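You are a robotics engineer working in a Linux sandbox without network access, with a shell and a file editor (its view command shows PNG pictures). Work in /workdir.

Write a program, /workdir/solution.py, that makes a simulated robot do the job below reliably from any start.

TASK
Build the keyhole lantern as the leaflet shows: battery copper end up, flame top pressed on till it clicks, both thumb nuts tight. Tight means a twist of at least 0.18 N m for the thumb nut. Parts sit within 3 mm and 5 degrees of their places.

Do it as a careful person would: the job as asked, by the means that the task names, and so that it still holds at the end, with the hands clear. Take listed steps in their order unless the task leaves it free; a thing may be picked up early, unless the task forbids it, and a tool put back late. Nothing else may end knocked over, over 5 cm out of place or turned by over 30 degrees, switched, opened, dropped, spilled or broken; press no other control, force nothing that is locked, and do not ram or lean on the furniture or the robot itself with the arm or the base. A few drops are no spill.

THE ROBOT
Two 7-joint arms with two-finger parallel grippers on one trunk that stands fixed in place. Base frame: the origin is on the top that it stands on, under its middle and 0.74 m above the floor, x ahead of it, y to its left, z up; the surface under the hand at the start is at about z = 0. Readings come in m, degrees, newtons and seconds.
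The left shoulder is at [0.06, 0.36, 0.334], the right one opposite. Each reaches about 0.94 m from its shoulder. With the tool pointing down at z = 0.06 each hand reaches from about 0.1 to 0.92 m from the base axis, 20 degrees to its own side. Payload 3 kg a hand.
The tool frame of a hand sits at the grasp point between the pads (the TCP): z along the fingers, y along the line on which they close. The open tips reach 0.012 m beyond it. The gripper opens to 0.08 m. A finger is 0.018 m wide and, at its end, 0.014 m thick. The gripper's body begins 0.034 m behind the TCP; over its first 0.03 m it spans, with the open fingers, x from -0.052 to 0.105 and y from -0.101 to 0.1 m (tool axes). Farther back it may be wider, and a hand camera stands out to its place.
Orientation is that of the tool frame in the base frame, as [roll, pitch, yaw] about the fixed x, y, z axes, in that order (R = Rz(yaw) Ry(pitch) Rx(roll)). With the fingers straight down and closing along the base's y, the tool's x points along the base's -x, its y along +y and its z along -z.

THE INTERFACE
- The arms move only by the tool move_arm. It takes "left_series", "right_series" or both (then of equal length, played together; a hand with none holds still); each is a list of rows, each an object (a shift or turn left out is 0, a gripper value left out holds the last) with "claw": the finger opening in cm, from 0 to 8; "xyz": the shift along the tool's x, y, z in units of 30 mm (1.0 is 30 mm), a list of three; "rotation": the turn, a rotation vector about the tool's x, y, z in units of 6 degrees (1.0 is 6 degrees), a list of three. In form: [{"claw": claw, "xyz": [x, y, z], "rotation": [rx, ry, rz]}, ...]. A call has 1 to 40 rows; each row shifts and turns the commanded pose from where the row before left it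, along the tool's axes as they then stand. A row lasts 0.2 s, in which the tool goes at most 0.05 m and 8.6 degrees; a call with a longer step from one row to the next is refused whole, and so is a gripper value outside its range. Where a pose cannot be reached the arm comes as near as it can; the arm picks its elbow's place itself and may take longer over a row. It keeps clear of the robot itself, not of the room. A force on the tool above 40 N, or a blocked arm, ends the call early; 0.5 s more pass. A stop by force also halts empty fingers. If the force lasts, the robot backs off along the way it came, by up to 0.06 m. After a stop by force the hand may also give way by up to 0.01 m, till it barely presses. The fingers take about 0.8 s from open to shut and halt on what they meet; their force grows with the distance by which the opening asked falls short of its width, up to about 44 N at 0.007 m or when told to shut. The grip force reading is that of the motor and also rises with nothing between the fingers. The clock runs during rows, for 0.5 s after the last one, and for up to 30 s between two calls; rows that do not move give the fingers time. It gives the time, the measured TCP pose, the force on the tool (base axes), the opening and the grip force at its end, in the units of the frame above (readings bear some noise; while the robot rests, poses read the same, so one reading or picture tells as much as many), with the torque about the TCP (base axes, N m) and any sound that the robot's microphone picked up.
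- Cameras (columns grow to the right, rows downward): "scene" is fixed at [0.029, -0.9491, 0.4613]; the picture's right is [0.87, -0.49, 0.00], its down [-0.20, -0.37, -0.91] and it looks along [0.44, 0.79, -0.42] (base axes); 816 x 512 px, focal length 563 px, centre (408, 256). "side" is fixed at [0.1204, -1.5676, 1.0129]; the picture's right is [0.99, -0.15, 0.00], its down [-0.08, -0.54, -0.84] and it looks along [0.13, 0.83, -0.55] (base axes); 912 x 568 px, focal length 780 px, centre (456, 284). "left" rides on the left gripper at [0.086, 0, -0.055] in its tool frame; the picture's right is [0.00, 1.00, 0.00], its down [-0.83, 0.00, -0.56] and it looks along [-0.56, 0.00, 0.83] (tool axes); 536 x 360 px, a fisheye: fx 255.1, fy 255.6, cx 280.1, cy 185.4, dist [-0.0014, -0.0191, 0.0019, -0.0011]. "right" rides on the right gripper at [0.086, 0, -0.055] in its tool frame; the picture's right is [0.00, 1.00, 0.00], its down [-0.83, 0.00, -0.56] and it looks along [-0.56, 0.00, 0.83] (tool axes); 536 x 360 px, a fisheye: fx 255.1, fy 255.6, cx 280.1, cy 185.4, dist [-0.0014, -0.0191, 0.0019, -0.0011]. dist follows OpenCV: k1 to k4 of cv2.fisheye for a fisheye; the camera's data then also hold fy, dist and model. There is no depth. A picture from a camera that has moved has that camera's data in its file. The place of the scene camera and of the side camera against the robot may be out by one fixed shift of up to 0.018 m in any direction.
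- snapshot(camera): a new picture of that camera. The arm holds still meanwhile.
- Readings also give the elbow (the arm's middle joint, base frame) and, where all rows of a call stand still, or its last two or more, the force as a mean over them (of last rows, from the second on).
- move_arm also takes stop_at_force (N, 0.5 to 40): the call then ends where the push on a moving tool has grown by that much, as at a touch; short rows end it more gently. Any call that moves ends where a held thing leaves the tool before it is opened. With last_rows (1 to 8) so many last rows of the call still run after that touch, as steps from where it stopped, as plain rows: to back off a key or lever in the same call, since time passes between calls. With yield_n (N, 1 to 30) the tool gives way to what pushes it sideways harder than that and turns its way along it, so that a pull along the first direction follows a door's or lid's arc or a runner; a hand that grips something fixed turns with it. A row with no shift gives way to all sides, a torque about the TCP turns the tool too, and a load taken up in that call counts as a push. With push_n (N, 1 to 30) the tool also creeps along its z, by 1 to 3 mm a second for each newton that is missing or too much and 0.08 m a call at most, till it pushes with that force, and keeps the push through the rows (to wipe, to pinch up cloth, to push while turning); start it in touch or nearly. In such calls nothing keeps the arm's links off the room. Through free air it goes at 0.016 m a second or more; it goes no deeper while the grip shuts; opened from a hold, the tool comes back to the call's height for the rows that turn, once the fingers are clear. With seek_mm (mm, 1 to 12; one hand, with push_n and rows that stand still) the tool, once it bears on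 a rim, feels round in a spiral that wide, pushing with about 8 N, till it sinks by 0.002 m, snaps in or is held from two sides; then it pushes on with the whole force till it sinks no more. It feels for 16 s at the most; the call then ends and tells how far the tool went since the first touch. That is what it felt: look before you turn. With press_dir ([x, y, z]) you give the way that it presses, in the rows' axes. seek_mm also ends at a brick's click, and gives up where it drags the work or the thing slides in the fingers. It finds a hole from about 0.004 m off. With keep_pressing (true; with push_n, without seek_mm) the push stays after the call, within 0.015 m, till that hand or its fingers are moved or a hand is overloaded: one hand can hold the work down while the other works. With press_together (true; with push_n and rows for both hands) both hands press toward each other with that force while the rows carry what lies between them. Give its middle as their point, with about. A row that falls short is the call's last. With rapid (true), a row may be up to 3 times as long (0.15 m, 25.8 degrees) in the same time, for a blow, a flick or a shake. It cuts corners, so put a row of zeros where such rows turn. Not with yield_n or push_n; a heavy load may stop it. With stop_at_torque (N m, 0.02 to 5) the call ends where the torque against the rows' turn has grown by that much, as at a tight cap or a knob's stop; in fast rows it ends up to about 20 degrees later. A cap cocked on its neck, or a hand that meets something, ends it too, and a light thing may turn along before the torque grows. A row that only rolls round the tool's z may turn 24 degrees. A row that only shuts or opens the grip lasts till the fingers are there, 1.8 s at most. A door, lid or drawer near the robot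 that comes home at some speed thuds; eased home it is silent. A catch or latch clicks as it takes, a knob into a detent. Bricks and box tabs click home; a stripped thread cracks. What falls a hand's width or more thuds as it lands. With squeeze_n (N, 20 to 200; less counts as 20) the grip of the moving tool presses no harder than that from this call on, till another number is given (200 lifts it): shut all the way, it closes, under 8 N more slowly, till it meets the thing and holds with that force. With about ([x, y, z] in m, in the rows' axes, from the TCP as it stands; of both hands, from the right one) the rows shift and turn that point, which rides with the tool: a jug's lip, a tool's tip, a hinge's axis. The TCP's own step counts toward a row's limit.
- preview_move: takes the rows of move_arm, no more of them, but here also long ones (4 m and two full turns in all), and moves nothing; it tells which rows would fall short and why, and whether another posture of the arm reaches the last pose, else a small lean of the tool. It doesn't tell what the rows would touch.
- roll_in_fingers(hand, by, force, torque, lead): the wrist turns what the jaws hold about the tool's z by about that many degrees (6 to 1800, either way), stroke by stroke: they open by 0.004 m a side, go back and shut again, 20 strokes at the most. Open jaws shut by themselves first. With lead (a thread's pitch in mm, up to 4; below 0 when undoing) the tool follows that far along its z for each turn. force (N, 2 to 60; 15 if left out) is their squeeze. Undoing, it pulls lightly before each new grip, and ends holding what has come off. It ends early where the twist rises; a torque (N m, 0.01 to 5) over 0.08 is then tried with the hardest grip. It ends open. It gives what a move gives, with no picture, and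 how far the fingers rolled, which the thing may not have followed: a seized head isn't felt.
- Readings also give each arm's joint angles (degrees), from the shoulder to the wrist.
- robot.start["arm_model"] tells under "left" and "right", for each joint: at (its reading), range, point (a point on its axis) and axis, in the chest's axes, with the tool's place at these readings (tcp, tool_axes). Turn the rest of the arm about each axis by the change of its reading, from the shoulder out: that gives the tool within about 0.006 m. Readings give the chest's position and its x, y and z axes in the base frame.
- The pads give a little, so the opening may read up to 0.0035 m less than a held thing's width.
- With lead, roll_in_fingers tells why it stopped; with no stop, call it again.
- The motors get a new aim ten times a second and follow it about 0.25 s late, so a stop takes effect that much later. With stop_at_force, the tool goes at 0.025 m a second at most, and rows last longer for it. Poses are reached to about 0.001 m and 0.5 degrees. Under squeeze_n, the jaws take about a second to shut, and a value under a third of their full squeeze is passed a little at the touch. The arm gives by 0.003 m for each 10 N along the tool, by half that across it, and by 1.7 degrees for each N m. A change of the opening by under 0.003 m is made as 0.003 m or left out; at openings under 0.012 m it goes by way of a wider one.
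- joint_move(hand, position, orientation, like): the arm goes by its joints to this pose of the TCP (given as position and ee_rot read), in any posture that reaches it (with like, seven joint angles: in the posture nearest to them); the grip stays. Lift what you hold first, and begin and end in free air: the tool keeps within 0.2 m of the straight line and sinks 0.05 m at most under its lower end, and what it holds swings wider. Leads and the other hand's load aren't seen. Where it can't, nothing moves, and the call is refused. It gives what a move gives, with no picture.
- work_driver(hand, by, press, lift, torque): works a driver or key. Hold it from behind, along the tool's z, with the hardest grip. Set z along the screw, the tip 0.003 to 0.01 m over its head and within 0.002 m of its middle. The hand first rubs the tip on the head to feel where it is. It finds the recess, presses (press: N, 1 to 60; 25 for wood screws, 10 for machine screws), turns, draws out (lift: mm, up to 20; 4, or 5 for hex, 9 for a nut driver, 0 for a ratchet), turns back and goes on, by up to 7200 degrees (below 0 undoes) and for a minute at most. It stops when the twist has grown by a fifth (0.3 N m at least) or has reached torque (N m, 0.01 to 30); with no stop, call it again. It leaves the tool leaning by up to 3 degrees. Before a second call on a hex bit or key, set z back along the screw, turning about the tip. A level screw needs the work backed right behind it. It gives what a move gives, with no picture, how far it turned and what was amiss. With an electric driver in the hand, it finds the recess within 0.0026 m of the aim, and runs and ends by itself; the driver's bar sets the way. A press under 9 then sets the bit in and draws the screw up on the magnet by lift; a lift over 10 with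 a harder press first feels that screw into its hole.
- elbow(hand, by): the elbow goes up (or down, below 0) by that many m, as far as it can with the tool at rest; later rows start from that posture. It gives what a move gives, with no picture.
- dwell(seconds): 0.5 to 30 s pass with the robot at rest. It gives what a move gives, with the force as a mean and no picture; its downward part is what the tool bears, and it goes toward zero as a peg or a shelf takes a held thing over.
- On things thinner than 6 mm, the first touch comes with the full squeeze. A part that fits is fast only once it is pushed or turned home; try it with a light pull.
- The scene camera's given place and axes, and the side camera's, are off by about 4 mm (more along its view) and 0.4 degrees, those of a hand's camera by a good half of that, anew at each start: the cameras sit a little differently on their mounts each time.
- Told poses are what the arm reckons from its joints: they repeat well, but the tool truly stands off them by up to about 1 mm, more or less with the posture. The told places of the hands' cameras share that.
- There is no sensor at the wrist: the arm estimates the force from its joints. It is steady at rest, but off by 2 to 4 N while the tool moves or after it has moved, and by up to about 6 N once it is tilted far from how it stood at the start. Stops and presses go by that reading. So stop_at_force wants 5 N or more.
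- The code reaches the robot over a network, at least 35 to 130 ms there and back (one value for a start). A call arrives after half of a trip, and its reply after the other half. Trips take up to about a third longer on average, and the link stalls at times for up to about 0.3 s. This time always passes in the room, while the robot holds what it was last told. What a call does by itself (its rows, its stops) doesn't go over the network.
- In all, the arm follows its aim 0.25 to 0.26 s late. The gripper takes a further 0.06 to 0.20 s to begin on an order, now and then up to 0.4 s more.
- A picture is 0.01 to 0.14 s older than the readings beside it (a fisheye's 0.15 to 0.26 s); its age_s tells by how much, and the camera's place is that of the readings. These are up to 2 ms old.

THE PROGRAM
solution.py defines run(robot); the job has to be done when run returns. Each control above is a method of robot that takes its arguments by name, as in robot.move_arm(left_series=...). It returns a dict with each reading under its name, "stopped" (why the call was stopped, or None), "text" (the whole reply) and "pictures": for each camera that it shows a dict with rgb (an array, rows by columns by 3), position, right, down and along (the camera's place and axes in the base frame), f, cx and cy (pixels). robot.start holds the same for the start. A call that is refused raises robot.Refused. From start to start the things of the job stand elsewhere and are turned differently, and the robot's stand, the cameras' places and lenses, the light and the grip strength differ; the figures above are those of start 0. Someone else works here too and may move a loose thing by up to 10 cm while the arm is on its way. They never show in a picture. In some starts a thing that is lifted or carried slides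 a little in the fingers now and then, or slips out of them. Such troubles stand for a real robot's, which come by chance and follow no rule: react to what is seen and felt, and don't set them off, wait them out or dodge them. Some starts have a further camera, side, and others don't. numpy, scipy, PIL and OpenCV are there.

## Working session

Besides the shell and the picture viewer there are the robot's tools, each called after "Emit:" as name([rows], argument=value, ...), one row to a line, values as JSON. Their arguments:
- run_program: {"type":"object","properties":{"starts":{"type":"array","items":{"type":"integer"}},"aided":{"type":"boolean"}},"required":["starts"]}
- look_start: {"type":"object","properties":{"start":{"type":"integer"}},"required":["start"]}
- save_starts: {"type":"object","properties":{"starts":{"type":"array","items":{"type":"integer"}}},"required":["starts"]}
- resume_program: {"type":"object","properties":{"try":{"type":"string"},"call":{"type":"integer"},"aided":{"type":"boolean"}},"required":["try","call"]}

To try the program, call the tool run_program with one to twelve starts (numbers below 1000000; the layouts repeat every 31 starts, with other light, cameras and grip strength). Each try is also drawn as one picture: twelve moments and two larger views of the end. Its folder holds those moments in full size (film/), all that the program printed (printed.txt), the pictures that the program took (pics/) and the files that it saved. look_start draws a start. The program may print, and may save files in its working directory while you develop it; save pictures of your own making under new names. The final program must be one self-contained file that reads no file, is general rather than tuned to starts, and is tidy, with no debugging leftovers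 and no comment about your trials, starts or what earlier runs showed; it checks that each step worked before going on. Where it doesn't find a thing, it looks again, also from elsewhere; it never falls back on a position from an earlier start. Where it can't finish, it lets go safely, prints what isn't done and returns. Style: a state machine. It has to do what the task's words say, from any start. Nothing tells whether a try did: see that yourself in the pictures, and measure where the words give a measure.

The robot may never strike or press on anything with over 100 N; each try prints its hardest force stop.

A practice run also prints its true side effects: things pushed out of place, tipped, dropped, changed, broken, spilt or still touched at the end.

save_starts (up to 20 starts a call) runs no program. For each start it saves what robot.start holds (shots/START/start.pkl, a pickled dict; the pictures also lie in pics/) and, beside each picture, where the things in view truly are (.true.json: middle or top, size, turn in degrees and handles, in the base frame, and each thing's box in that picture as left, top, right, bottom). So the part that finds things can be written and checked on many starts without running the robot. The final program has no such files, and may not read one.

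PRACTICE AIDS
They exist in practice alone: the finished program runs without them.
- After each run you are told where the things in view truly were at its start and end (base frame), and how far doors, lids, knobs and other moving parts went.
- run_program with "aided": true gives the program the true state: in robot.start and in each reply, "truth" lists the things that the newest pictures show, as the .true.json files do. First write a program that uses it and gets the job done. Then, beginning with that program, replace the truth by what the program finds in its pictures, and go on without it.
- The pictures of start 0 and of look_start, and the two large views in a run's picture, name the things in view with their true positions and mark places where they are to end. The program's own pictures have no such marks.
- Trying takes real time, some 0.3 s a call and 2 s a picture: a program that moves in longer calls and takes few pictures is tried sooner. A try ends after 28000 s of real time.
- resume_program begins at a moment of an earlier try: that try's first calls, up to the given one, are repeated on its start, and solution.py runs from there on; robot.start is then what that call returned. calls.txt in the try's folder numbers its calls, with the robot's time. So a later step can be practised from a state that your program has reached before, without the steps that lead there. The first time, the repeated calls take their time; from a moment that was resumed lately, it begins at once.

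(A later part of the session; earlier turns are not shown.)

Emit:
run_program(starts=[59,32,33,65,37,38,39,44,52,31,48,43])

```text
start 59: the program ran to its end; ended at 1417 s after 818 calls; force stops 0; side effects: none; picture: runs/043_start59/film.png
truly, at the start (base frame, m): grooved post middle [0.316, 0.509, 0.084], turned -84.0 degrees; lantern panel middle [0.309, 0.368, 0.072], turned -84.0 degrees; grooved post middle [0.396, 0.518, 0.084], turned -84.0 degrees; lantern panel middle [0.351, 0.373, 0.072], turned -84.0 degrees; grooved post middle [0.323, 0.449, 0.084], turned -84.0 degrees; lantern panel middle [0.392, 0.378, 0.072], turned -84.0 degrees; grooved post middle [0.402, 0.458, 0.084], turned -84.0 degrees; lantern panel middle [0.434, 0.382, 0.072], turned -84.0 degrees; candle dish middle [0.021, -0.156, 0.008], turned 151.0 degrees; candle body middle [0.302, -0.359, 0.021], turned -62.0 degrees; battery middle [0.182, 0.1, 0.025], turned 1.0 degrees; amber tube middle [0.276, -0.023, 0.049], turned 147.0 degrees; lantern roof middle [0.49, -0.217, 0.015], turned -87.0 degrees; lantern handle middle [0.408, 0.166, 0.027], turned 106.0 degrees; flame top middle [0.18, -0.014, 0.02], turned -97.0 degrees; thumb nut middle [0.354, -0.037, 0.009], turned 137.0 degrees
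truly, at the end (base frame, m): grooved post middle [0.253, 0.103, 0.08], turned 6.0 degrees; lantern panel middle [0.3, 0.107, 0.086], turned 5.0 degrees; grooved post middle [0.346, 0.11, 0.08], turned 95.0 degrees; lantern panel middle [0.249, 0.15, 0.086], turned -85.0 degrees; grooved post middle [0.245, 0.196, 0.08], turned -85.0 degrees; lantern panel middle [0.343, 0.158, 0.086], turned 95.0 degrees; grooved post middle [0.338, 0.204, 0.08], turned -175.0 degrees; lantern panel middle [0.291, 0.2, 0.086], turned -175.0 degrees; candle dish middle [0.296, 0.154, 0.026], turned 163.0 degrees; candle body middle [0.296, 0.154, 0.043], turned -12.0 degrees; battery middle [0.296, 0.154, 0.051], turned 65.0 degrees; amber tube middle [0.297, 0.154, 0.077], turned -124.0 degrees; lantern roof middle [0.296, 0.154, 0.166], turned -85.0 degrees; lantern handle middle [0.295, 0.154, 0.191], turned 95.0 degrees; flame top middle [0.296, 0.154, 0.084], turned -69.0 degrees; thumb nut middle [0.302, 0.076, 0.18], turned 120.0 degrees
The lantern is built.

start 32: the program ran to its end; ended at 1428 s after 844 calls; force stops 0; side effects: none; picture: runs/043_start32/film.png
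truly, at the start (base frame, m): grooved post middle [0.444, 0.402, 0.084], turned -102.0 degrees; lantern panel middle [0.391, 0.272, 0.072], turned -102.0 degrees; grooved post middle [0.522, 0.385, 0.084], turned -102.0 degrees; lantern panel middle [0.432, 0.263, 0.072], turned -102.0 degrees; grooved post middle [0.431, 0.344, 0.084], turned -102.0 degrees; lantern panel middle [0.473, 0.254, 0.072], turned -102.0 degrees; grooved post middle [0.509, 0.327, 0.084], turned -102.0 degrees; lantern panel middle [0.514, 0.245, 0.072], turned -102.0 degrees; candle dish middle [0.146, 0.088, 0.008], turned -22.0 degrees; candle body middle [0.247, -0.312, 0.021], turned -162.0 degrees; battery middle [0.079, -0.095, 0.025], turned 30.0 degrees; amber tube middle [0.258, -0.129, 0.049], turned 125.0 degrees; lantern roof middle [0.392, -0.169, 0.015], turned -95.0 degrees; lantern handle middle [0.477, 0.08, 0.027], turned -108.0 degrees; flame top middle [0.184, -0.102, 0.02], turned 56.0 degrees; thumb nut middle [0.079, -0.048, 0.009], turned 159.0 degrees
truly, at the end (base frame, m): grooved post middle [0.273, 0.132, 0.08], turned -100.0 degrees; lantern panel middle [0.357, 0.07, 0.086], turned -100.0 degrees; grooved post middle [0.256, 0.04, 0.08], turned -10.0 degrees; lantern panel middle [0.319, 0.124, 0.086], turned -10.0 degrees; grooved post middle [0.348, 0.023, 0.08], turned 79.0 degrees; lantern panel middle [0.265, 0.086, 0.086], turned -100.0 degrees; grooved post middle [0.365, 0.115, 0.08], turned 170.0 degrees; lantern panel middle [0.303, 0.032, 0.086], turned -10.0 degrees; candle dish middle [0.311, 0.078, 0.026], turned 126.0 degrees; amber tube middle [0.312, 0.078, 0.077], turned 123.0 degrees; lantern roof middle [0.311, 0.078, 0.166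], turned -100.0 degrees; lantern handle middle [0.311, 0.078, 0.191], turned -100.0 degrees; thumb nut middle [0.324, 0.154, 0.18], turned 51.0 degrees; thumb nut middle [0.297, 0.001, 0.18], turned -62.0 degrees; drilled block middle [0.27, -0.937, 0.011], turned -100.0 degrees
The lantern is built.

start 33: the program ran to its end; ended at 1334 s after 818 calls; force stops 0; side effects: none; picture: runs/043_start33/film.png
truly, at the start (base frame, m): grooved post middle [0.32, 0.472, 0.084], turned -77.0 degrees; lantern panel middle [0.328, 0.331, 0.072], turned -77.0 degrees; grooved post middle [0.398, 0.489, 0.084], turned -77.0 degrees; lantern panel middle [0.369, 0.34, 0.072], turned -77.0 degrees; grooved post middle [0.333, 0.413, 0.084], turned -77.0 degrees; lantern panel middle [0.41, 0.35, 0.072], turned -77.0 degrees; grooved post middle [0.411, 0.431, 0.084], turned -77.0 degrees; lantern panel middle [0.451, 0.359, 0.072], turned -77.0 degrees; candle dish middle [0.185, 0.107, 0.008], turned -82.0 degrees; candle body middle [0.404, -0.269, 0.021], turned 47.0 degrees; battery middle [0.222, -0.124, 0.025], turned 168.0 degrees; amber tube middle [0.111, -0.143, 0.049], turned -103.0 degrees; lantern roof middle [0.439, -0.083, 0.015], turned -68.0 degrees; lantern handle middle [0.406, 0.134, 0.027], turned -87.0 degrees; flame top middle [0.501, -0.267, 0.02], turned 172.0 degrees; thumb nut middle [0.207, -0.036, 0.009], turned 1.0 degrees
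truly, at the end (base frame, m): grooved post middle [0.259, 0.091, 0.08], turned 9.0 degrees; lantern panel middle [0.306, 0.098, 0.086], turned -171.0 degrees; grooved post middle [0.352, 0.105, 0.08], turned 99.0 degrees; lantern panel middle [0.292, 0.191, 0.086], turned 9.0 degrees; grooved post middle [0.245, 0.184, 0.08], turned -82.0 degrees; lantern panel middle [0.345, 0.152, 0.086], turned -81.0 degrees; grooved post middle [0.338, 0.198, 0.08], turned -172.0 degrees; lantern panel middle [0.252, 0.138, 0.086], turned 99.0 degrees; candle dish middle [0.299, 0.145, 0.026], turned 39.0 degrees; candle body middle [0.299, 0.145, 0.043], turned -81.0 degrees; battery middle [0.299, 0.144, 0.051], turned 121.0 degrees; amber tube middle [0.299, 0.146, 0.077], turned -153.0 degrees; lantern roof middle [0.299, 0.145, 0.166], turned -81.0 degrees; lantern handle middle [0.299, 0.145, 0.191], turned -81.0 degrees; flame top middle [0.299, 0.145, 0.084], turned 157.0 degrees; thumb nut middle [0.31, 0.068, 0.18], turned -102.0 degrees
approach: the amber tube is not where it was
The lantern is built.

start 65: the program ran to its end; ended at 1308 s after 809 calls; force stops 0; side effects: none; picture: runs/043_start65/film.png
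truly, at the start (base frame, m): grooved post middle [0.502, 0.475, 0.084], turned -109.0 degrees; lantern panel middle [0.434, 0.351, 0.072], turned -109.0 degrees; grooved post middle [0.577, 0.449, 0.084], turned -109.0 degrees; lantern panel middle [0.474, 0.338, 0.072], turned -109.0 degrees; grooved post middle [0.482, 0.418, 0.084], turned -109.0 degrees; lantern panel middle [0.513, 0.324, 0.072], turned -109.0 degrees; grooved post middle [0.557, 0.392, 0.084], turned -109.0 degrees; lantern panel middle [0.553, 0.31, 0.072], turned -109.0 degrees; candle dish middle [0.198, -0.032, 0.008], turned -20.0 degrees; candle body middle [0.082, -0.153, 0.021], turned -150.0 degrees; battery middle [0.245, -0.214, 0.025], turned -159.0 degrees; amber tube middle [0.123, -0.245, 0.049], turned 26.0 degrees; lantern roof middle [0.377, -0.102, 0.015], turned -114.0 degrees; lantern handle middle [0.252, 0.179, 0.027], turned 76.0 degrees; flame top middle [0.472, 0.042, 0.02], turned 64.0 degrees; thumb nut middle [0.164, 0.094, 0.009], turned -153.0 degrees
truly, at the end (base frame, m): grooved post middle [0.284, 0.1, 0.08], turned -13.0 degrees; lantern panel middle [0.388, 0.124, 0.086], turned -103.0 degrees; grooved post middle [0.307, 0.192, 0.08], turned -104.0 degrees; lantern panel middle [0.353, 0.18, 0.086], turned -14.0 degrees; grooved post middle [0.376, 0.078, 0.08], turned 76.0 degrees; lantern panel middle [0.295, 0.147, 0.086], turned 76.0 degrees; grooved post middle [0.398, 0.17, 0.08], turned 167.0 degrees; lantern panel middle [0.331, 0.089, 0.086], turned 166.0 degrees; candle dish middle [0.342, 0.135, 0.026], turned 124.0 degrees; candle body middle [0.342, 0.135, 0.043], turned -178.0 degrees; amber tube middle [0.342, 0.136, 0.077], turned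 -107.0 degrees; lantern roof middle [0.34, 0.135, 0.166], turned 76.0 degrees; lantern handle middle [0.341, 0.135, 0.191], turned 77.0 degrees; flame top middle [0.342, 0.135, 0.084], turned 13.0 degrees; thumb nut middle [0.323, 0.059, 0.18], turned -91.0 degrees; thumb nut middle [0.359, 0.211, 0.18], turned -101.0 degrees
The lantern is built.

start 37: the program ran to its end; ended at 1349 s after 801 calls; force stops 0; side effects: none; picture: runs/043_start37/film.png
truly, at the start (base frame, m): grooved post middle [0.392, 0.371, 0.084], turned -95.0 degrees; lantern panel middle [0.357, 0.234, 0.072], turned -95.0 degrees; grooved post middle [0.471, 0.364, 0.084], turned -95.0 degrees; lantern panel middle [0.398, 0.231, 0.072], turned -95.0 degrees; grooved post middle [0.386, 0.311, 0.084], turned -95.0 degrees; lantern panel middle [0.44, 0.227, 0.072], turned -95.0 degrees; grooved post middle [0.466, 0.304, 0.084], turned -95.0 degrees; lantern panel middle [0.482, 0.223, 0.072], turned -95.0 degrees; candle dish middle [0.161, 0.069, 0.008], turned 37.0 degrees; candle body middle [0.147, -0.244, 0.021], turned 149.0 degrees; battery middle [0.336, -0.227, 0.025], turned 105.0 degrees; amber tube middle [0.135, -0.02, 0.049], turned -90.0 degrees; lantern roof middle [0.462, -0.413, 0.015], turned 37.0 degrees; lantern handle middle [0.452, -0.042, 0.027], turned 96.0 degrees; flame top middle [0.208, -0.203, 0.02], turned -1.0 degrees; thumb nut middle [0.293, -0.333, 0.009], turned -82.0 degrees
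truly, at the end (base frame, m): grooved post middle [0.362, -0.042, 0.08], turned 91.0 degrees; lantern panel middle [0.362, 0.006, 0.086], turned -89.0 degrees; grooved post middle [0.268, -0.043, 0.08], turned 0.0 degrees; lantern panel middle [0.315, 0.052, 0.086], turned 1.0 degrees; grooved post middle [0.361, 0.052, 0.08], turned -180.0 degrees; lantern panel middle [0.268, 0.005, 0.086], turned -89.0 degrees; grooved post middle [0.267, 0.051, 0.08], turned -89.0 degrees; lantern panel middle [0.316, -0.043, 0.086], turned -179.0 degrees; candle body middle [0.316, 0.005, 0.043], turned -143.0 degrees; battery middle [0.315, 0.005, 0.051], turned 157.0 degrees; amber tube middle [0.316, 0.006, 0.077], turned -13.0 degrees; lantern roof middle [0.313, 0.006, 0.166], turned 90.0 degrees; lantern handle middle [0.315, 0.005, 0.191], turned 91.0 degrees; flame top middle [0.316, 0.005, 0.084], turned 67.0 degrees; thumb nut middle [0.314, 0.083, 0.18], turned -151.0 degrees; thumb nut middle [0.315, -0.073, 0.18], turned 36.0 degrees
The lantern is built.

start 38: the program ran to its end; ended at 1481 s after 920 calls; force stops 0; side effects: none; picture: runs/043_start38/film.png
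truly, at the start (base frame, m): grooved post middle [0.437, 0.512, 0.084], turned -98.0 degrees; lantern panel middle [0.395, 0.378, 0.072], turned -98.0 degrees; grooved post middle [0.516, 0.501, 0.084], turned -98.0 degrees; lantern panel middle [0.436, 0.372, 0.072], turned -98.0 degrees; grooved post middle [0.429, 0.453, 0.084], turned -98.0 degrees; lantern panel middle [0.478, 0.366, 0.072], turned -98.0 degrees; grooved post middle [0.508, 0.442, 0.084], turned -98.0 degrees; lantern panel middle [0.52, 0.36, 0.072], turned -98.0 degrees; candle dish middle [0.178, 0.039, 0.008], turned 168.0 degrees; candle body middle [0.221, -0.254, 0.021], turned -97.0 degrees; battery middle [0.46, -0.207, 0.025], turned 158.0 degrees; amber tube middle [0.287, -0.028, 0.049], turned -102.0 degrees; lantern roof middle [0.456, -0.073, 0.015], turned -96.0 degrees; lantern handle middle [0.491, 0.165, 0.027], turned -121.0 degrees; flame top middle [0.108, -0.034, 0.02], turned 176.0 degrees; thumb nut middle [0.3, -0.158, 0.009], turned -149.0 degrees
truly, at the end (base frame, m): grooved post middle [0.288, 0.106, 0.08], turned -4.0 degrees; lantern panel middle [0.386, 0.146, 0.086], turned -94.0 degrees; grooved post middle [0.389, 0.193, 0.08], turned 176.0 degrees; lantern panel middle [0.292, 0.153, 0.086], turned 86.0 degrees; grooved post middle [0.383, 0.099, 0.08], turned 86.0 degrees; lantern panel middle [0.342, 0.196, 0.086], turned 176.0 degrees; grooved post middle [0.295, 0.2, 0.08], turned -94.0 degrees; lantern panel middle [0.336, 0.102, 0.086], turned 176.0 degrees; candle dish middle [0.34, 0.149, 0.026], turned -151.0 degrees; candle body middle [0.339, 0.15, 0.043], turned -86.0 degrees; battery middle [0.34, 0.15, 0.051], turned 152.0 degrees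; amber tube middle [0.341, 0.15, 0.077], turned -98.0 degrees; lantern roof middle [0.338, 0.15, 0.166], turned -94.0 degrees; lantern handle middle [0.338, 0.15, 0.191], turned -94.0 degrees; thumb nut middle [0.345, 0.227, 0.18], turned 33.0 degrees; thumb nut middle [0.333, 0.072, 0.18], turned 132.0 degrees
approach: the roof is not where it was
grasp: stopped in row 9 (right hand): the held thing left the tool; the commanded pose is now the measured one
grasp: stopped in row 4 (left hand): the held thing left the tool; the commanded pose is now the measured one
The lantern is built.

start 39: the program ran to its end; ended at 1380 s after 822 calls; force stops 1, the hardest at 40 N; side effects: none; picture: runs/043_start39/film.png
truly, at the start (base frame, m): grooved post middle [0.357, 0.276, 0.084], turned -85.0 degrees; lantern panel middle [0.348, 0.136, 0.072], turned -85.0 degrees; grooved post middle [0.437, 0.284, 0.084], turned -85.0 degrees; lantern panel middle [0.39, 0.14, 0.072], turned -85.0 degrees; grooved post middle [0.363, 0.216, 0.084], turned -85.0 degrees; lantern panel middle [0.431, 0.144, 0.072], turned -85.0 degrees; grooved post middle [0.443, 0.224, 0.084], turned -85.0 degrees; lantern panel middle [0.473, 0.148, 0.072], turned -85.0 degrees; candle dish middle [0.179, -0.21, 0.008], turned 115.0 degrees; candle body middle [0.29, -0.309, 0.021], turned -168.0 degrees; battery middle [0.208, -0.462, 0.025], turned 149.0 degrees; amber tube middle [0.484, -0.407, 0.049], turned 18.0 degrees; lantern roof middle [0.415, -0.262, 0.015], turned -89.0 degrees; lantern handle middle [0.399, -0.031, 0.027], turned -83.0 degrees; flame top middle [0.283, -0.392, 0.02], turned -107.0 degrees; thumb nut middle [0.462, -0.125,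 0.009], turned -59.0 degrees
truly, at the end (base frame, m): grooved post middle [0.34, -0.004, 0.08], turned -179.0 degrees; lantern panel middle [0.34, -0.05, 0.086], turned -89.0 degrees; grooved post middle [0.34, -0.098, 0.08], turned 90.0 degrees; lantern panel middle [0.246, -0.051, 0.086], turned -90.0 degrees; grooved post middle [0.246, -0.098, 0.08], turned 1.0 degrees; lantern panel middle [0.293, -0.004, 0.086], turned 0.0 degrees; grooved post middle [0.246, -0.004, 0.08], turned -90.0 degrees; candle dish middle [0.293, -0.05, 0.026], turned -12.0 degrees; candle body middle [0.293, -0.049, 0.043], turned 49.0 degrees; battery middle [0.293, -0.049, 0.051], turned -174.0 degrees; amber tube middle [0.293, -0.049, 0.077], turned 26.0 degrees; lantern roof middle [0.293, -0.051, 0.166], turned -90.0 degrees; lantern handle middle [0.292, -0.05, 0.191], turned 90.0 degrees; flame top middle [0.293, -0.049, 0.084], turned 160.0 degrees; thumb nut middle [0.293, 0.027, 0.18], turned -5.0 degrees; thumb nut middle [0.293, -0.129, 0.18], turned 106.0 degrees
The lantern is built.

start 44: the program ran to its end; ended at 1468 s after 902 calls; force stops 0; side effects: none; picture: runs/043_start44/film.png
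truly, at the start (base frame, m): grooved post middle [0.484, 0.55, 0.084], turned -105.0 degrees; lantern panel middle [0.425, 0.422, 0.072], turned -105.0 degrees; grooved post middle [0.561, 0.53, 0.084], turned -105.0 degrees; lantern panel middle [0.466, 0.411, 0.072], turned -105.0 degrees; grooved post middle [0.468, 0.493, 0.084], turned -105.0 degrees; lantern panel middle [0.506, 0.4, 0.072], turned -105.0 degrees; grooved post middle [0.545, 0.472, 0.084], turned -105.0 degrees; lantern panel middle [0.547, 0.389, 0.072], turned -105.0 degrees; candle dish middle [0.221, -0.019, 0.008], turned -99.0 degrees; candle body middle [0.389, -0.208, 0.021], turned -175.0 degrees; battery middle [0.159, -0.178, 0.025], turned -134.0 degrees; amber tube middle [0.301, -0.039, 0.049], turned -13.0 degrees; lantern roof middle [0.436, -0.058, 0.015], turned -99.0 degrees; lantern handle middle [0.492, 0.14, 0.027], turned -82.0 degrees; flame top middle [0.259, -0.194, 0.02], turned 22.0 degrees; thumb nut middle [0.228, -0.251, 0.009], turned 160.0 degrees
truly, at the end (base frame, m): grooved post middle [0.397, 0.221, 0.08], turned 171.0 degrees; lantern panel middle [0.296, 0.191, 0.086], turned 80.0 degrees; grooved post middle [0.288, 0.144, 0.08], turned -10.0 degrees; lantern panel middle [0.35, 0.229, 0.086], turned 170.0 degrees; grooved post middle [0.381, 0.128, 0.08], turned 81.0 degrees; lantern panel middle [0.389, 0.176, 0.086], turned -99.0 degrees; grooved post middle [0.304, 0.237, 0.08], turned -100.0 degrees; lantern panel middle [0.335, 0.136, 0.086], turned 171.0 degrees; candle dish middle [0.343, 0.183, 0.026], turned 177.0 degrees; candle body middle [0.344, 0.182, 0.043], turned 79.0 degrees; battery middle [0.344, 0.182, 0.051], turned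 -129.0 degrees; amber tube middle [0.343, 0.183, 0.077], turned 61.0 degrees; lantern roof middle [0.343, 0.183, 0.166], turned 80.0 degrees; lantern handle middle [0.341, 0.184, 0.191], turned 80.0 degrees; flame top middle [0.344, 0.182, 0.084], turned 66.0 degrees; thumb nut middle [0.329, 0.106, 0.18], turned -173.0 degrees
grasp: stopped in row 4 (left hand): the held thing left the tool; the commanded pose is now the measured one
grasp: stopped in row 4 (right hand): the held thing left the tool; the commanded pose is now the measured one
align: stopped in row 9 (left hand): the held thing left the tool; the commanded pose is now the measured one
The lantern is built.

start 52: the program ran to its end; ended at 1278 s after 767 calls; force stops 0; side effects: none; picture: runs/043_start52/film.png
truly, at the start (base frame, m): grooved post middle [0.369, 0.437, 0.084], turned -94.0 degrees; lantern panel middle [0.336, 0.301, 0.072], turned -94.0 degrees; grooved post middle [0.449, 0.431, 0.084], turned -94.0 degrees; lantern panel middle [0.377, 0.297, 0.072], turned -94.0 degrees; grooved post middle [0.365, 0.378, 0.084], turned -94.0 degrees; lantern panel middle [0.419, 0.294, 0.072], turned -94.0 degrees; grooved post middle [0.444, 0.371, 0.084], turned -94.0 degrees; lantern panel middle [0.461, 0.291, 0.072], turned -94.0 degrees; candle dish middle [0.068, 0.125, 0.008], turned 170.0 degrees; candle body middle [0.124, 0.022, 0.021], turned -111.0 degrees; battery middle [0.118, -0.14, 0.025], turned 114.0 degrees; amber tube middle [0.229, -0.115, 0.049], turned -67.0 degrees; lantern roof middle [0.401, -0.135, 0.015], turned -94.0 degrees; lantern handle middle [0.422, 0.076, 0.027], turned 107.0 degrees; flame top middle [0.398, -0.286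, 0.02], turned -36.0 degrees; thumb nut middle [0.344, -0.36, 0.009], turned -76.0 degrees
truly, at the end (base frame, m): grooved post middle [0.236, 0.058, 0.08], turned -2.0 degrees; lantern panel middle [0.283, 0.056, 0.086], turned -2.0 degrees; grooved post middle [0.33, 0.055, 0.08], turned 88.0 degrees; lantern panel middle [0.332, 0.102, 0.086], turned -92.0 degrees; grooved post middle [0.24, 0.152, 0.08], turned -92.0 degrees; lantern panel middle [0.286, 0.15, 0.086], turned -2.0 degrees; grooved post middle [0.334, 0.149, 0.08], turned 178.0 degrees; lantern panel middle [0.238, 0.106, 0.086], turned -92.0 degrees; candle dish middle [0.285, 0.104, 0.026], turned 145.0 degrees; candle body middle [0.285, 0.105, 0.043], turned -103.0 degrees; battery middle [0.286, 0.105, 0.051], turned 2.0 degrees; amber tube middle [0.284, 0.105, 0.077], turned -166.0 degrees; lantern roof middle [0.285, 0.104, 0.166], turned 88.0 degrees; lantern handle middle [0.285, 0.103, 0.191], turned 88.0 degrees; flame top middle [0.285, 0.105, 0.084], turned 42.0 degrees; thumb nut middle [0.282, 0.025, 0.18], turned -168.0 degrees
The lantern is built.

start 31: the program ran to its end; ended at 1267 s after 825 calls; force stops 0; side effects: none; picture: runs/043_start31/film.png
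truly, at the start (base frame, m): grooved post middle [0.291, 0.251, 0.084], turned -77.0 degrees; lantern panel middle [0.299, 0.111, 0.072], turned -77.0 degrees; grooved post middle [0.369, 0.269, 0.084], turned -77.0 degrees; lantern panel middle [0.34, 0.12, 0.072], turned -77.0 degrees; grooved post middle [0.304, 0.193, 0.084], turned -77.0 degrees; lantern panel middle [0.381, 0.129, 0.072], turned -77.0 degrees; grooved post middle [0.382, 0.211, 0.084], turned -77.0 degrees; lantern panel middle [0.422, 0.139, 0.072], turned -77.0 degrees; candle dish middle [0.185, -0.334, 0.008], turned 38.0 degrees; candle body middle [0.404, -0.492, 0.021], turned 165.0 degrees; battery middle [0.25, -0.306, 0.025], turned -126.0 degrees; amber tube middle [0.498, -0.497, 0.049], turned -173.0 degrees; lantern roof middle [0.45, -0.313, 0.015], turned -115.0 degrees; lantern handle middle [0.416, -0.04, 0.027], turned -77.0 degrees; flame top middle [0.179, -0.09, 0.02], turned 36.0 degrees; thumb nut middle [0.477, -0.043, 0.009], turned -126.0 degrees
truly, at the end (base frame, m): grooved post middle [0.246, -0.049, 0.08], turned -76.0 degrees; lantern panel middle [0.292, -0.037, 0.086], turned 15.0 degrees; grooved post middle [0.36, -0.117, 0.08], turned 105.0 degrees; lantern panel middle [0.348, -0.071, 0.086], turned -75.0 degrees; grooved post middle [0.269, -0.14, 0.08], turned 14.0 degrees; lantern panel middle [0.315, -0.128, 0.086], turned -165.0 degrees; grooved post middle [0.337, -0.026, 0.08], turned -165.0 degrees; lantern panel middle [0.257, -0.094, 0.086], turned -75.0 degrees; candle dish middle [0.304, -0.084, 0.026], turned 113.0 degrees; candle body middle [0.304, -0.084, 0.043], turned -90.0 degrees; battery middle [0.304, -0.084, 0.051], turned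 -126.0 degrees; amber tube middle [0.304, -0.083, 0.077], turned -165.0 degrees; lantern roof middle [0.303, -0.083, 0.166], turned -76.0 degrees; lantern handle middle [0.303, -0.082, 0.191], turned -76.0 degrees; flame top middle [0.304, -0.084, 0.084], turned -2.0 degrees; thumb nut middle [0.283, -0.008, 0.18], turned -164.0 degrees
The lantern is built.

start 48: the program ran to its end; ended at 1758 s after 1067 calls; force stops 0; side effects: none; picture: runs/043_start48/film.png
truly, at the start (base frame, m): grooved post middle [0.331, 0.358, 0.084], turned -82.0 degrees; lantern panel middle [0.327, 0.217, 0.072], turned -82.0 degrees; grooved post middle [0.41, 0.369, 0.084], turned -82.0 degrees; lantern panel middle [0.368, 0.223, 0.072], turned -82.0 degrees; grooved post middle [0.339, 0.298, 0.084], turned -82.0 degrees; lantern panel middle [0.41, 0.228, 0.072], turned -82.0 degrees; grooved post middle [0.418, 0.309, 0.084], turned -82.0 degrees; lantern panel middle [0.452, 0.234, 0.072], turned -82.0 degrees; candle dish middle [0.465, -0.349, 0.008], turned -77.0 degrees; candle body middle [0.188, -0.035, 0.021], turned 76.0 degrees; battery middle [0.184, -0.39, 0.007], turned -106.0 degrees; amber tube middle [0.276, -0.205, 0.049], turned 139.0 degrees; lantern roof middle [0.463, -0.173, 0.015], turned -84.0 degrees; lantern handle middle [0.462, 0.066, 0.027], turned -75.0 degrees; flame top middle [0.338, -0.42, 0.02], turned -63.0 degrees; thumb nut middle [0.177, 0.052, 0.009], turned -35.0 degrees
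truly, at the end (base frame, m): grooved post middle [0.267, -0.017, 0.08], turned 6.0 degrees; lantern panel middle [0.304, 0.081, 0.086], turned -174.0 degrees; grooved post middle [0.351, 0.085, 0.08], turned -174.0 degrees; lantern panel middle [0.357, 0.039, 0.086], turned -84.0 degrees; grooved post middle [0.258, 0.076, 0.08], turned -84.0 degrees; lantern panel middle [0.263, 0.029, 0.086], turned -84.0 degrees; grooved post middle [0.361, -0.008, 0.08], turned 96.0 degrees; lantern panel middle [0.314, -0.013, 0.086], turned -174.0 degrees; candle dish middle [0.31, 0.035, 0.026], turned 48.0 degrees; candle body middle [0.31, 0.035, 0.043], turned 81.0 degrees; battery middle [0.309, 0.035, 0.051], turned -36.0 degrees; amber tube middle [0.31, 0.035, 0.077], turned 153.0 degrees; lantern roof middle [0.309, 0.035, 0.166], turned 96.0 degrees; lantern handle middle [0.309, 0.034, 0.191], turned 95.0 degrees; flame top middle [0.31, 0.035, 0.084], turned -102.0 degrees; thumb nut middle [0.317, -0.044, 0.18], turned -69.0 degrees
approach: the dish is not where it was
grasp: stopped in row 4 (left hand): the held thing left the tool; the commanded pose is now the measured one
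grasp: stopped in row 4 (right hand): the held thing left the tool; the commanded pose is now the measured one
grasp: stopped in row 4 (right hand): the held thing left the tool; the commanded pose is now the measured one
grasp: stopped in row 9 (right hand): the held thing left the tool; the commanded pose is now the measured one
The lantern is built.

start 43: the program ran to its end; ended at 1607 s after 964 calls; force stops 0; side effects: none; picture: runs/043_start43/film.png
truly, at the start (base frame, m): grooved post middle [0.361, 0.399, 0.084], turned -93.0 degrees; lantern panel middle [0.33, 0.262, 0.072], turned -93.0 degrees; grooved post middle [0.441, 0.395, 0.084], turned -93.0 degrees; lantern panel middle [0.372, 0.259, 0.072], turned -93.0 degrees; grooved post middle [0.358, 0.339, 0.084], turned -93.0 degrees; lantern panel middle [0.414, 0.257, 0.072], turned -93.0 degrees; grooved post middle [0.438, 0.335, 0.084], turned -93.0 degrees; lantern panel middle [0.456, 0.255, 0.072], turned -93.0 degrees; candle dish middle [0.013, -0.111, 0.008], turned -141.0 degrees; candle body middle [0.117, -0.105, 0.021], turned -25.0 degrees; battery middle [0.129, -0.044, 0.025], turned -49.0 degrees; amber tube middle [0.273, -0.154, 0.049], turned -27.0 degrees; lantern roof middle [0.418, -0.158, 0.015], turned -83.0 degrees; lantern handle middle [0.444, 0.088, 0.027], turned -85.0 degrees; flame top middle [0.498, -0.304, 0.02], turned -113.0 degrees; thumb nut middle [0.074, -0.225, 0.009], turned 154.0 degrees
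truly, at the end (base frame, m): grooved post middle [0.257, 0.01, 0.08], turned 2.0 degrees; lantern panel middle [0.255, 0.057, 0.086], turned -88.0 degrees; grooved post middle [0.348, 0.107, 0.08], turned -179.0 degrees; lantern panel middle [0.35, 0.06, 0.086], turned -88.0 degrees; grooved post middle [0.254, 0.104, 0.08], turned -88.0 degrees; lantern panel middle [0.301, 0.106, 0.086], turned 2.0 degrees; grooved post middle [0.351, 0.013, 0.08], turned 92.0 degrees; lantern panel middle [0.305, 0.011, 0.086], turned -178.0 degrees; candle dish middle [0.303, 0.059, 0.026], turned 111.0 degrees; candle body middle [0.302, 0.058, 0.043], turned 53.0 degrees; battery middle [0.302, 0.058, 0.051], turned 75.0 degrees; amber tube middle [0.302, 0.058, 0.077], turned -18.0 degrees; lantern roof middle [0.302, 0.059, 0.166], turned -88.0 degrees; lantern handle middle [0.302, 0.059, 0.191], turned -88.0 degrees; flame top middle [0.302, 0.058, 0.084], turned 147.0 degrees; thumb nut middle [0.3, 0.136, 0.18], turned -61.0 degrees
grasp: stopped in row 8 (left hand): the held thing left the tool; the commanded pose is now the measured one
approach: the flame top is not where it was
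The lantern is built.
```

```bash
cd /workdir; cat dev/odd.py; python3 dev/odd.py runs/043_start* 2>&1 | cut -c1-190 | head -70; grep -n -B8 -A6 "40 N\|above 40\|overload" runs/043_start39/log.txt | cut -c1-220 | head -50; cat /tmp/chain1.txt
```

```text
"""Prints the unusual lines of runs' logs."""
import sys,re
for d in sys.argv[1:]:
    goal=''; out=[]
    for l in open(d+'/log.txt'):
        l=re.sub(r' +',' ',l.strip()).replace('[ ','['); w=l.split('] ',1)[-1].split()
        if not w: continue
        f=[float(x) for x in re.findall(r'-?\d+\.?\d*',l.split('] ',1)[-1])]
        if w[0]=='plan': goal=' '.join(w[1:w.index(next(x for x in w if x in('left','right')))])
        odd=(w[0]=='held' and (f[0]<0.4 or (f[1]>f[0] and max(map(abs,f[2:]))>1.2)) or w[0] in('else','TROUBLE','barred','tamped','RETRY','leaning','refused')
             or w[0]=='checked' and (len(f)<7 or f[6]<0.5 or max(map(abs,f[:3]))>1.6) or w[0]=='located' and (f[6]<0.45 or max(map(abs,f[:3]))>3) or 'thud' in l or 'crack' in l or 'limit' in l
             or w[0]=='drift' and max(map(abs,f[:3]))>2.0 or w[0]=='plan' and f[-1]>12)
        if odd: out.append(f'{goal}: {l[:int(__import__("os").environ.get("W",110))]}')
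    print('==',d); print('\n'.join(out[:int(__import__("os").environ.get("N",16))]))
== runs/043_start31
dish: [72 130s] plan dish right (185.4,-333.4,19.6) yaw -165.0 lean 127.5 19.1
dish: [92 182s] held 0.32 0.64 [-0.08 -0.62 -4.92]
dish: [109 212s] leaning 0.55 0.55 (580.3,-420.7,0.0) yaw 82.5 lean 0.0
dish: [109 212s] leaning 0.55 0.56 (580.3,-420.5,0.1) yaw 82.5 lean 0.6
dish: [127 235s] else 0.5 0.51 [0.69 -0.47 0.35 0.28 -0.7 0. ]
amber tube: [269 443s] RETRY amber tube
amber tube: [274 449s] RETRY amber tube
amber tube: [279 454s] RETRY amber tube
amber tube: [284 460s] RETRY amber tube
== runs/043_start32
dish: [52 103s] leaning 0.54 0.52 (145.8,87.7,0.2) yaw 82.5 lean 0.0
dish: [52 103s] leaning 0.54 0.57 (145.9,87.8,0.7) yaw 82.5 lean 0.8
dish: [56 108s] leaning 0.54 0.54 (145.7,87.3,1.1) yaw 82.5 lean 0.0
dish: [56 108s] leaning 0.54 0.55 (145.7,87.3,1.2) yaw 82.5 lean 0.5
candle body: [75 135s] plan candle body right (247.2,-311.4,35.0) yaw -165.0 lean 142.5 12.4
handle: [287 529s] held 0.33 0.26 [0. -0.13 0. ]
handle: [293 538s] located [0.47 3.3 -0. 0. -0.01 0.41] 0.84
post 2: [302 553s] leaning 0.45 0.45 (508.8,326.6,12.4) yaw -102.4 lean 0.0
post 2: [302 553s] leaning 0.45 0.46 (509.4,327.0,13.2) yaw -102.2 lean 0.6
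post 2: [306 557s] leaning 0.48 0.48 (508.7,326.5,12.6) yaw -102.4 lean 0.0
post 2: [306 557s] leaning 0.48 0.48 (508.8,326.7,12.7) yaw -102.4 lean 0.2
thumb nut: [679 1121s] plan thumb nut left (78.7,-47.0,17.7) yaw -67.5 lean 150.0 19.6
== runs/043_start33
handle: [186 303s] held 0.34 0.34 [0.05 0.81 -0. ]
handle: [192 312s] located [0.31 -4.64 -0.54 0. 0. -0.05] 0.85
amber tube: [204 337s] leaning 0.0 0.01 (106.8,-147.6,0.1) yaw 22.5 lean 0.0
amber tube: [204 337s] leaning 0.0 0.02 (110.7,-143.2,0.1) yaw 22.5 lean 6.2
amber tube: [204 337s] located [0.12 0.86 0.01 -0. 0. 0. ] 0.0
amber tube: [204 337s] TROUBLE the amber tube is not where it was
amber tube: [241 385s] leaning 0.02 0.02 (104.5,-146.7,0.1) yaw 22.5 lean 0.0
amber tube: [241 385s] leaning 0.02 0.03 (110.7,-144.0,-0.5) yaw 22.5 lean 7.7
thumb nut 2: [716 1131s] held 0.38 0.62 [0.01 0.6 0. ]
== runs/043_start37
amber tube: [186 318s] RETRY amber tube
== runs/043_start38
flame top: [135 230s] plan flame top right (107.6,-33.8,18.7) yaw -22.5 lean 150.0 13.3
flame top: [153 278s] held 0.36 0.43 [0. -0.49 -0. ]
post 1: [235 419s] leaning 0.49 0.49 (428.1,453.1,12.1) yaw -98.2 lean 0.0
post 1: [235 419s] leaning 0.49 0.49 (428.3,453.0,12.1) yaw -98.1 lean 0.2
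post 3: [347 576s] else 0.5 0.52 [0.36 0.29 -0.34 -0.21 -0.17 -0.66]
panel 2: [424 680s] held 0.17 0.73 [-0. -6.63 -0. ]
panel 3: [453 724s] held 0.17 0.45 [0.01 -10.48 0. ]
roof: [502 798s] leaning 0.04 0.05 (451.5,-73.3,-0.3) yaw -94.9 lean 0.0
roof: [502 798s] leaning 0.04 0.06 (456.1,-72.4,0.6) yaw -96.3 lean 3.9
roof: [502 798s] located [-2.62 0.98 0.26 -0. 0. -1.15] 0.04
roof: [502 798s] TROUBLE the roof is not where it was
roof: [540 848s] leaning 0.16 0.16 (462.1,-75.9,-0.2) yaw -96.4 lean 0.0
roof: [540 848s] leaning 0.16 0.13 (461.6,-68.9,-1.5) yaw -95.1 lean 6.1
handle: [580 911s] said: move_arm heard: thud
handle: [580 911s] TROUBLE stopped in row 9 (right hand): the held thing left the tool; the commanded pose is now the 
thumb nut 2: [748 1171s] TROUBLE stopped in row 4 (left hand): the held thing left the tool; the commanded pose is now the 
== runs/043_start39
candle body: [100 185s] stopped: stopped in row 6 (left hand): the force on the tool passed its limit at 40 N (the readings
battery: [105 190s] plan battery right (207.4,-463.3,49.2) yaw -37.5 lean 142.5 12.7
flame top: [180 348s] held 0.58 0.76 [0.01 1.53 -0. ]
handle: [239 442s] held 0.31 0.27 [-0.02 1.18 0. ]
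handle: [245 450s] located [-0.11 3.62 0.52 -0. 0.01 -0.08] 0.85
thumb nut 2: [712 1161s] held 0.23 0.68 [0.01 0.96 0. ]
== runs/043_start43
dish: [42 55s] plan dish left (12.6,-110.6,20.3) yaw -45.0 lean 150.0 15.0
dish: [60 114s] TROUBLE stopped in row 8 (left hand): the held thing left the tool; the commanded pose is now the me
dish: [97 160s] leaning 0.24 0.25 (120.6,-109.1,0.2) yaw 0.0 lean 0.0
dish: [97 160s] leaning 0.24 0.24 (119.6,-107.3,-0.1) yaw 0.1 lean 2.3
battery: [235 442s] held 0.26 0.60 [0.01 -3.45 -0. ]
flame top: [252 467s] leaning 0.01 0.02 (501.6,-300.3,-0.5) yaw 75.0 lean 0.0
flame top: [252 467s] leaning 0.01 0.01 (497.0,-304.4,-0.5) yaw 75.0 lean 3.9
flame top: [252 467s] located [-1.2 -0.25 -0.06 -0. -0. 0. ] 0.01
flame top: [252 467s] TROUBLE the flame top is not where it was
flame top: [290 517s] leaning 0.0 0.01 (503.5,-307.7,-0.5) yaw 75.0 lean 0.0
92-[91 173s] ALIGN candle body
93-[94 177s]    held 0.64 0.62 [0.01 0.16 0.  ]
94-[94 177s]    sighted 
95-[94 177s]    drift [ 0.22  0.3  -0.89] [-0.04  0.    0.  ] [array([ 0.1, -0. ,  0.1,  0. , -0. ,  0. ])]
96-[98 181s]    held 0.68 0.66 [0.01 0.16 0.  ]
97-[98 181s]    sighted 
98-[98 181s]    drift [ 0.11  0.51 -0.98] [-0.03 -0.03  0.06] [array([-0. , -0. ,  0.1,  0. , -0. ,  0. ])]
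99-[99 183s] INSERT candle body
100:[100 185s]    stopped: stopped in row 6 (left hand): the force on the tool passed its limit at 40 N (the readings are from after the 
101-[100 185s]    inserted 0 0.9 0.0 [-0.32  0.09 -0.82 -0.06  1.01  0.18] 
102-[100 185s] RELEASE candle body
103-[102 187s] CHECK candle body
104-[104 188s]    drift [-0.36  0.62 -0.89] [-0.06  0.02  0.03] []
105-[104 188s]    checked [ 1.11  0.44  0.   -0.01  0.03  0.  ] 0.78 
106-[105 190s] CHOOSE candle body
0 267 dish* r 1/15 | handle* l 2/3 | thumb nu* r 2/2
1 653 candle b* r 1/11 | handle* r 3/7 | thumb nu* l 7/18 | thumb nu* r 1/12
2 218 handle* r 1/3 | thumb nu* r 1/13
3 130 handle* r 1/1 | thumb nu* r 1/10
4 103 handle* r 2/2
5 168 dish* l 2/13 | amber tu* r 2/15 | handle* r 2/2
6 89 handle* l 1/2 | thumb nu* r 2/2
7 73 handle* r 2/2
8 111 battery: NONE (114.0,-449.3,0.3) yaw 0.0 lean 0.0 | flame to* r 2/11 | handle* l 1/3 | thumb nu* r 1/2
9 236 dish* r 4/14 | candle b* r 1/12 | handle* r 3/11
10 138 handle* l 2/5 | thumb nu* r 1/10 | thumb nu* l 1/10
11 111 flame to* r 1/13 | handle* r 2/4 | thumb nu* r 1/9
12 149 dish* l 3/13 | handle* r 2/2 | thumb nu* r 1/12
13 130 handle* r 3/4
14 202 amber tu* r 1/3 | battery* r 2/13 | handle* l 1/1
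15 148 battery* l 1/12 | flame top: NONE (99.2,-252.9,-0.4) yaw -0.0 lean 0.0 | handle* r 1/2
16 46 handle* r 1/2
17 134 battery* r 2/15 | handle* r 2/4
18 166 dish* r 1/10 | battery* r 1/13 | flame to* r 1/11 | handle* r 1/3 | thumb nu* l 30/40
19 122 amber tu* r 1/14 | handle* l 3/11
20 249 dish* l 1/10 | handle* r 4/13 | candle b* r 1/12 | battery* l 2/12 | amber tu* r 3/18 | thumb nu* l 1/1 | thumb nu* r 6/15
21 125 dish* r 3/13 | handle* r 2/2 | thumb nu* r 1/11
```

```bash
cd /workdir && grep -A16 "plan candle body" runs/043_start39/log.txt | cut -c1-200; grep -n "^ *9[5-9]\|^ *100" runs/043_start39/calls.txt | cut -c1-500; grep -A62 "plan amber tube" runs/043_start31/log.txt | grep -v sighted | cut -c1-180; cat dev/pics.py
```

```text
[76 139s] plan candle body left (289.7,-309.1,34.2) yaw 82.5 lean 165.0 6.5
[76 139s] APPROACH candle body
[77 152s]    route 11 3.6
[82 159s]    located [ 1.5  -0.    0.68 -0.   -0.    0.  ] 0.74 
[82 159s] GRASP candle body
[86 164s]    located [-0.59  0.14  0.85  0.   -0.    0.  ] 0.66 
[88 166s]    width 0.0354 43.7 [0.2 0.6 0.6]
[88 166s]    gripped [ 0.92  0.13 -0.3  -0.13 -0.21 -0.11] 
[89 169s] CARRY candle body
[89 169s]    place (292.4,-49.4,55.6) yaw -59.5 lean 165.3 2.0
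[89 169s]    route 12 3.7
[91 173s] ALIGN candle body
[94 177s]    held 0.64 0.62 [0.01 0.16 0.  ]
[94 177s]    sighted 
[94 177s]    drift [ 0.22  0.3  -0.89] [-0.04  0.    0.  ] [array([ 0.1, -0. ,  0.1,  0. , -0. ,  0. ])]
[98 181s]    held 0.68 0.66 [0.01 0.16 0.  ]
[98 181s]    sighted 
95:95 178.6 s move_arm
96:96 179.8 s move_arm
97:97 180.9 s dwell
98:98 181.0 s snapshot
99:99 183.0 s move_arm
100:100 184.9 s move_arm
[244 406s] plan amber tube right (497.7,-497.2,84.5) yaw -45.0 lean 180.0 0.5
[244 406s] APPROACH amber tube
[245 409s]    route 1 1.1
[246 412s]    route 1 1.2
[251 418s]    located [ 0.26 -0.25  0.14  0.    0.01 -0.01] 0.89 
[251 418s] GRASP amber tube
[255 422s]    located [-0.07  0.06 -0.19 -0.01  0.01 -0.02] 0.84 
[257 425s]    width 0.051 23.5 [ 1.3 -1.  -0.8]
[257 425s]    gripped [-0.02  0.24  0.42 -0.09  0.1   0.01] 
[258 427s] CARRY amber tube
[258 427s]    place (303.2,-83.2,112.2) yaw -38.1 lean 179.9 0.2
[258 427s]    route 1 1.1
[260 430s] ALIGN amber tube
[263 433s]    held 0.81 0.73 [0.   0.04 0.  ]
[263 433s]    drift [0.42 0.25 0.44] [-0.    0.03  0.02] [array([-0.1, -0.3,  0. ,  0. , -0. ,  0. ])]
[267 439s]    held 0.81 0.73 [-0.01  0.03  0.  ]
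[267 439s]    drift [0.37 0.11 0.19] [ 0.03  0.   -0.01] [array([ 0.1, -0.3, -0. ,  0. ,  0. ,  0. ])]
[268 442s] INSERT amber tube
[269 443s]    stopped: stopped in row 5 (right hand): the force on the tool changed by as much as was asked; the commanded pose now l
[269 443s]    inserted 0 6.0 0.0 [ 0.24 -0.71 -6.02  0.17 -0.1   0.12] 
[269 443s] RETRY amber tube
[272 445s]    held 0.79 0.71 [-0.01  0.01  0.  ]
[272 445s]    drift [0.26 0.2  0.3 ] [ 0.04  0.02 -0.  ] [array([ 0.2, -0.1, -0. ,  0. ,  0. ,  0. ])]
[273 447s] INSERT amber tube
[274 449s]    stopped: stopped in row 4 (right hand): the force on the tool changed by as much as was asked; the commanded pose now l
[274 449s]    inserted 1 5.9 0.0 [-0.42  0.08 -5.93 -0.35 -0.29  0.12] 
[274 449s] RETRY amber tube
[277 451s]    held 0.82 0.74 [ 0.01 -0.04 -0.  ]
[277 451s]    drift [ 0.49 -0.11  0.19] [0.05 0.03 0.  ] [array([-0. ,  0.1,  0. , -0. , -0. ,  0. ])]
[278 453s] INSERT amber tube
[279 454s]    stopped: stopped in row 5 (right hand): the force on the tool changed by as much as was asked; the commanded pose now l
[279 454s]    inserted 2 6.0 0.0 [ 0.49 -0.17 -6.02 -0.05  0.31 -0.38] 
[279 454s] RETRY amber tube
[282 456s]    held 0.75 0.68 [-0.   -0.09 -0.  ]
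[282 456s]    drift [0.27 0.26 0.22] [0.05 0.03 0.  ] [array([ 0.,  0.,  0., -0.,  0.,  0.])]
[283 459s] INSERT amber tube
[284 460s]    stopped: stopped in row 3 (right hand): the force on the tool changed by as much as was asked; the commanded pose now l
[284 460s]    inserted 3 5.8 0.0 [-0.59  0.63 -5.75  0.45  0.22  0.12] 
[284 460s] RETRY amber tube
[287 462s]    held 0.79 0.72 [-0.   -0.07 -0.  ]
[287 462s]    drift [0.41 0.24 0.27] [ 0.05  0.02 -0.  ] [array([-0.1, -0.1,  0. ,  0. , -0. ,  0. ])]
[288 464s] INSERT amber tube
[289 466s]    stopped: stopped in row 6 (right hand): the force on the tool changed by as much as was asked; the commanded pose now l
[289 466s]    inserted 4 1.1 0.0 [ 0.1   0.1  -1.1  -0.04 -0.09  0.12] 
[289 466s] RELEASE amber tube
[291 468s] CHECK amber tube
[293 469s]    drift [0.34 0.37 0.47] [ 0.06  0.02 -0.  ] []
[293 469s]    checked [ 0.17 -0.51  0.    0.03  0.    0.  ] 0.84 
[294 471s] CHOOSE amber tube
[294 471s] plan post 1 right (368.7,269.5,141.9) yaw 12.4 lean 180.0 1.0
[294 471s] APPROACH post
[295 475s]    route 1 1.3
[300 481s]    located [ 0.18  0.26 -0.14 -0.    0.01  0.54] 0.75 
[300 481s] GRASP post
[304 485s]    located [ 0.13 -0.14  0.11 -0.    0.01  0.54] 0.72 
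[306 487s]    width 0.0239 24.3 [ 1.3  0.4 -0.7]
[306 487s]    gripped [-0.4   0.05  0.12  0.22  0.   -0.19] 
exec(open('/workdir/dev/looks.py').read())
recs=pickle.load(open(f'{sys.argv[1]}/looks.pkl','rb'))
fs=glob.glob(sys.argv[1]+'/pics/*t.png'); pos=np.array([json.load(open(f.replace('.png','.json')))['position'] for f in fs])
ims=[]
for c in map(int,sys.argv[2:]):
    r=min(recs,key=lambda r:abs(r['call']-c)); f=fs[np.abs(pos-r['told'][:3,3]).sum(1).argmin()]
    im=np.clip(cv2.imread(f)*1.3,0,255).astype(np.uint8); cv2.putText(im,f"{r['call']} {r['state']}",(4,16),0,0.6,(0,255,255)); ims.append(im)
if len(ims)%2: ims.append(ims[0]*0)
cv2.imwrite('/tmp/o.png',np.vstack([np.hstack(ims[i:i+2]) for i in range(0,len(ims),2)]))
```

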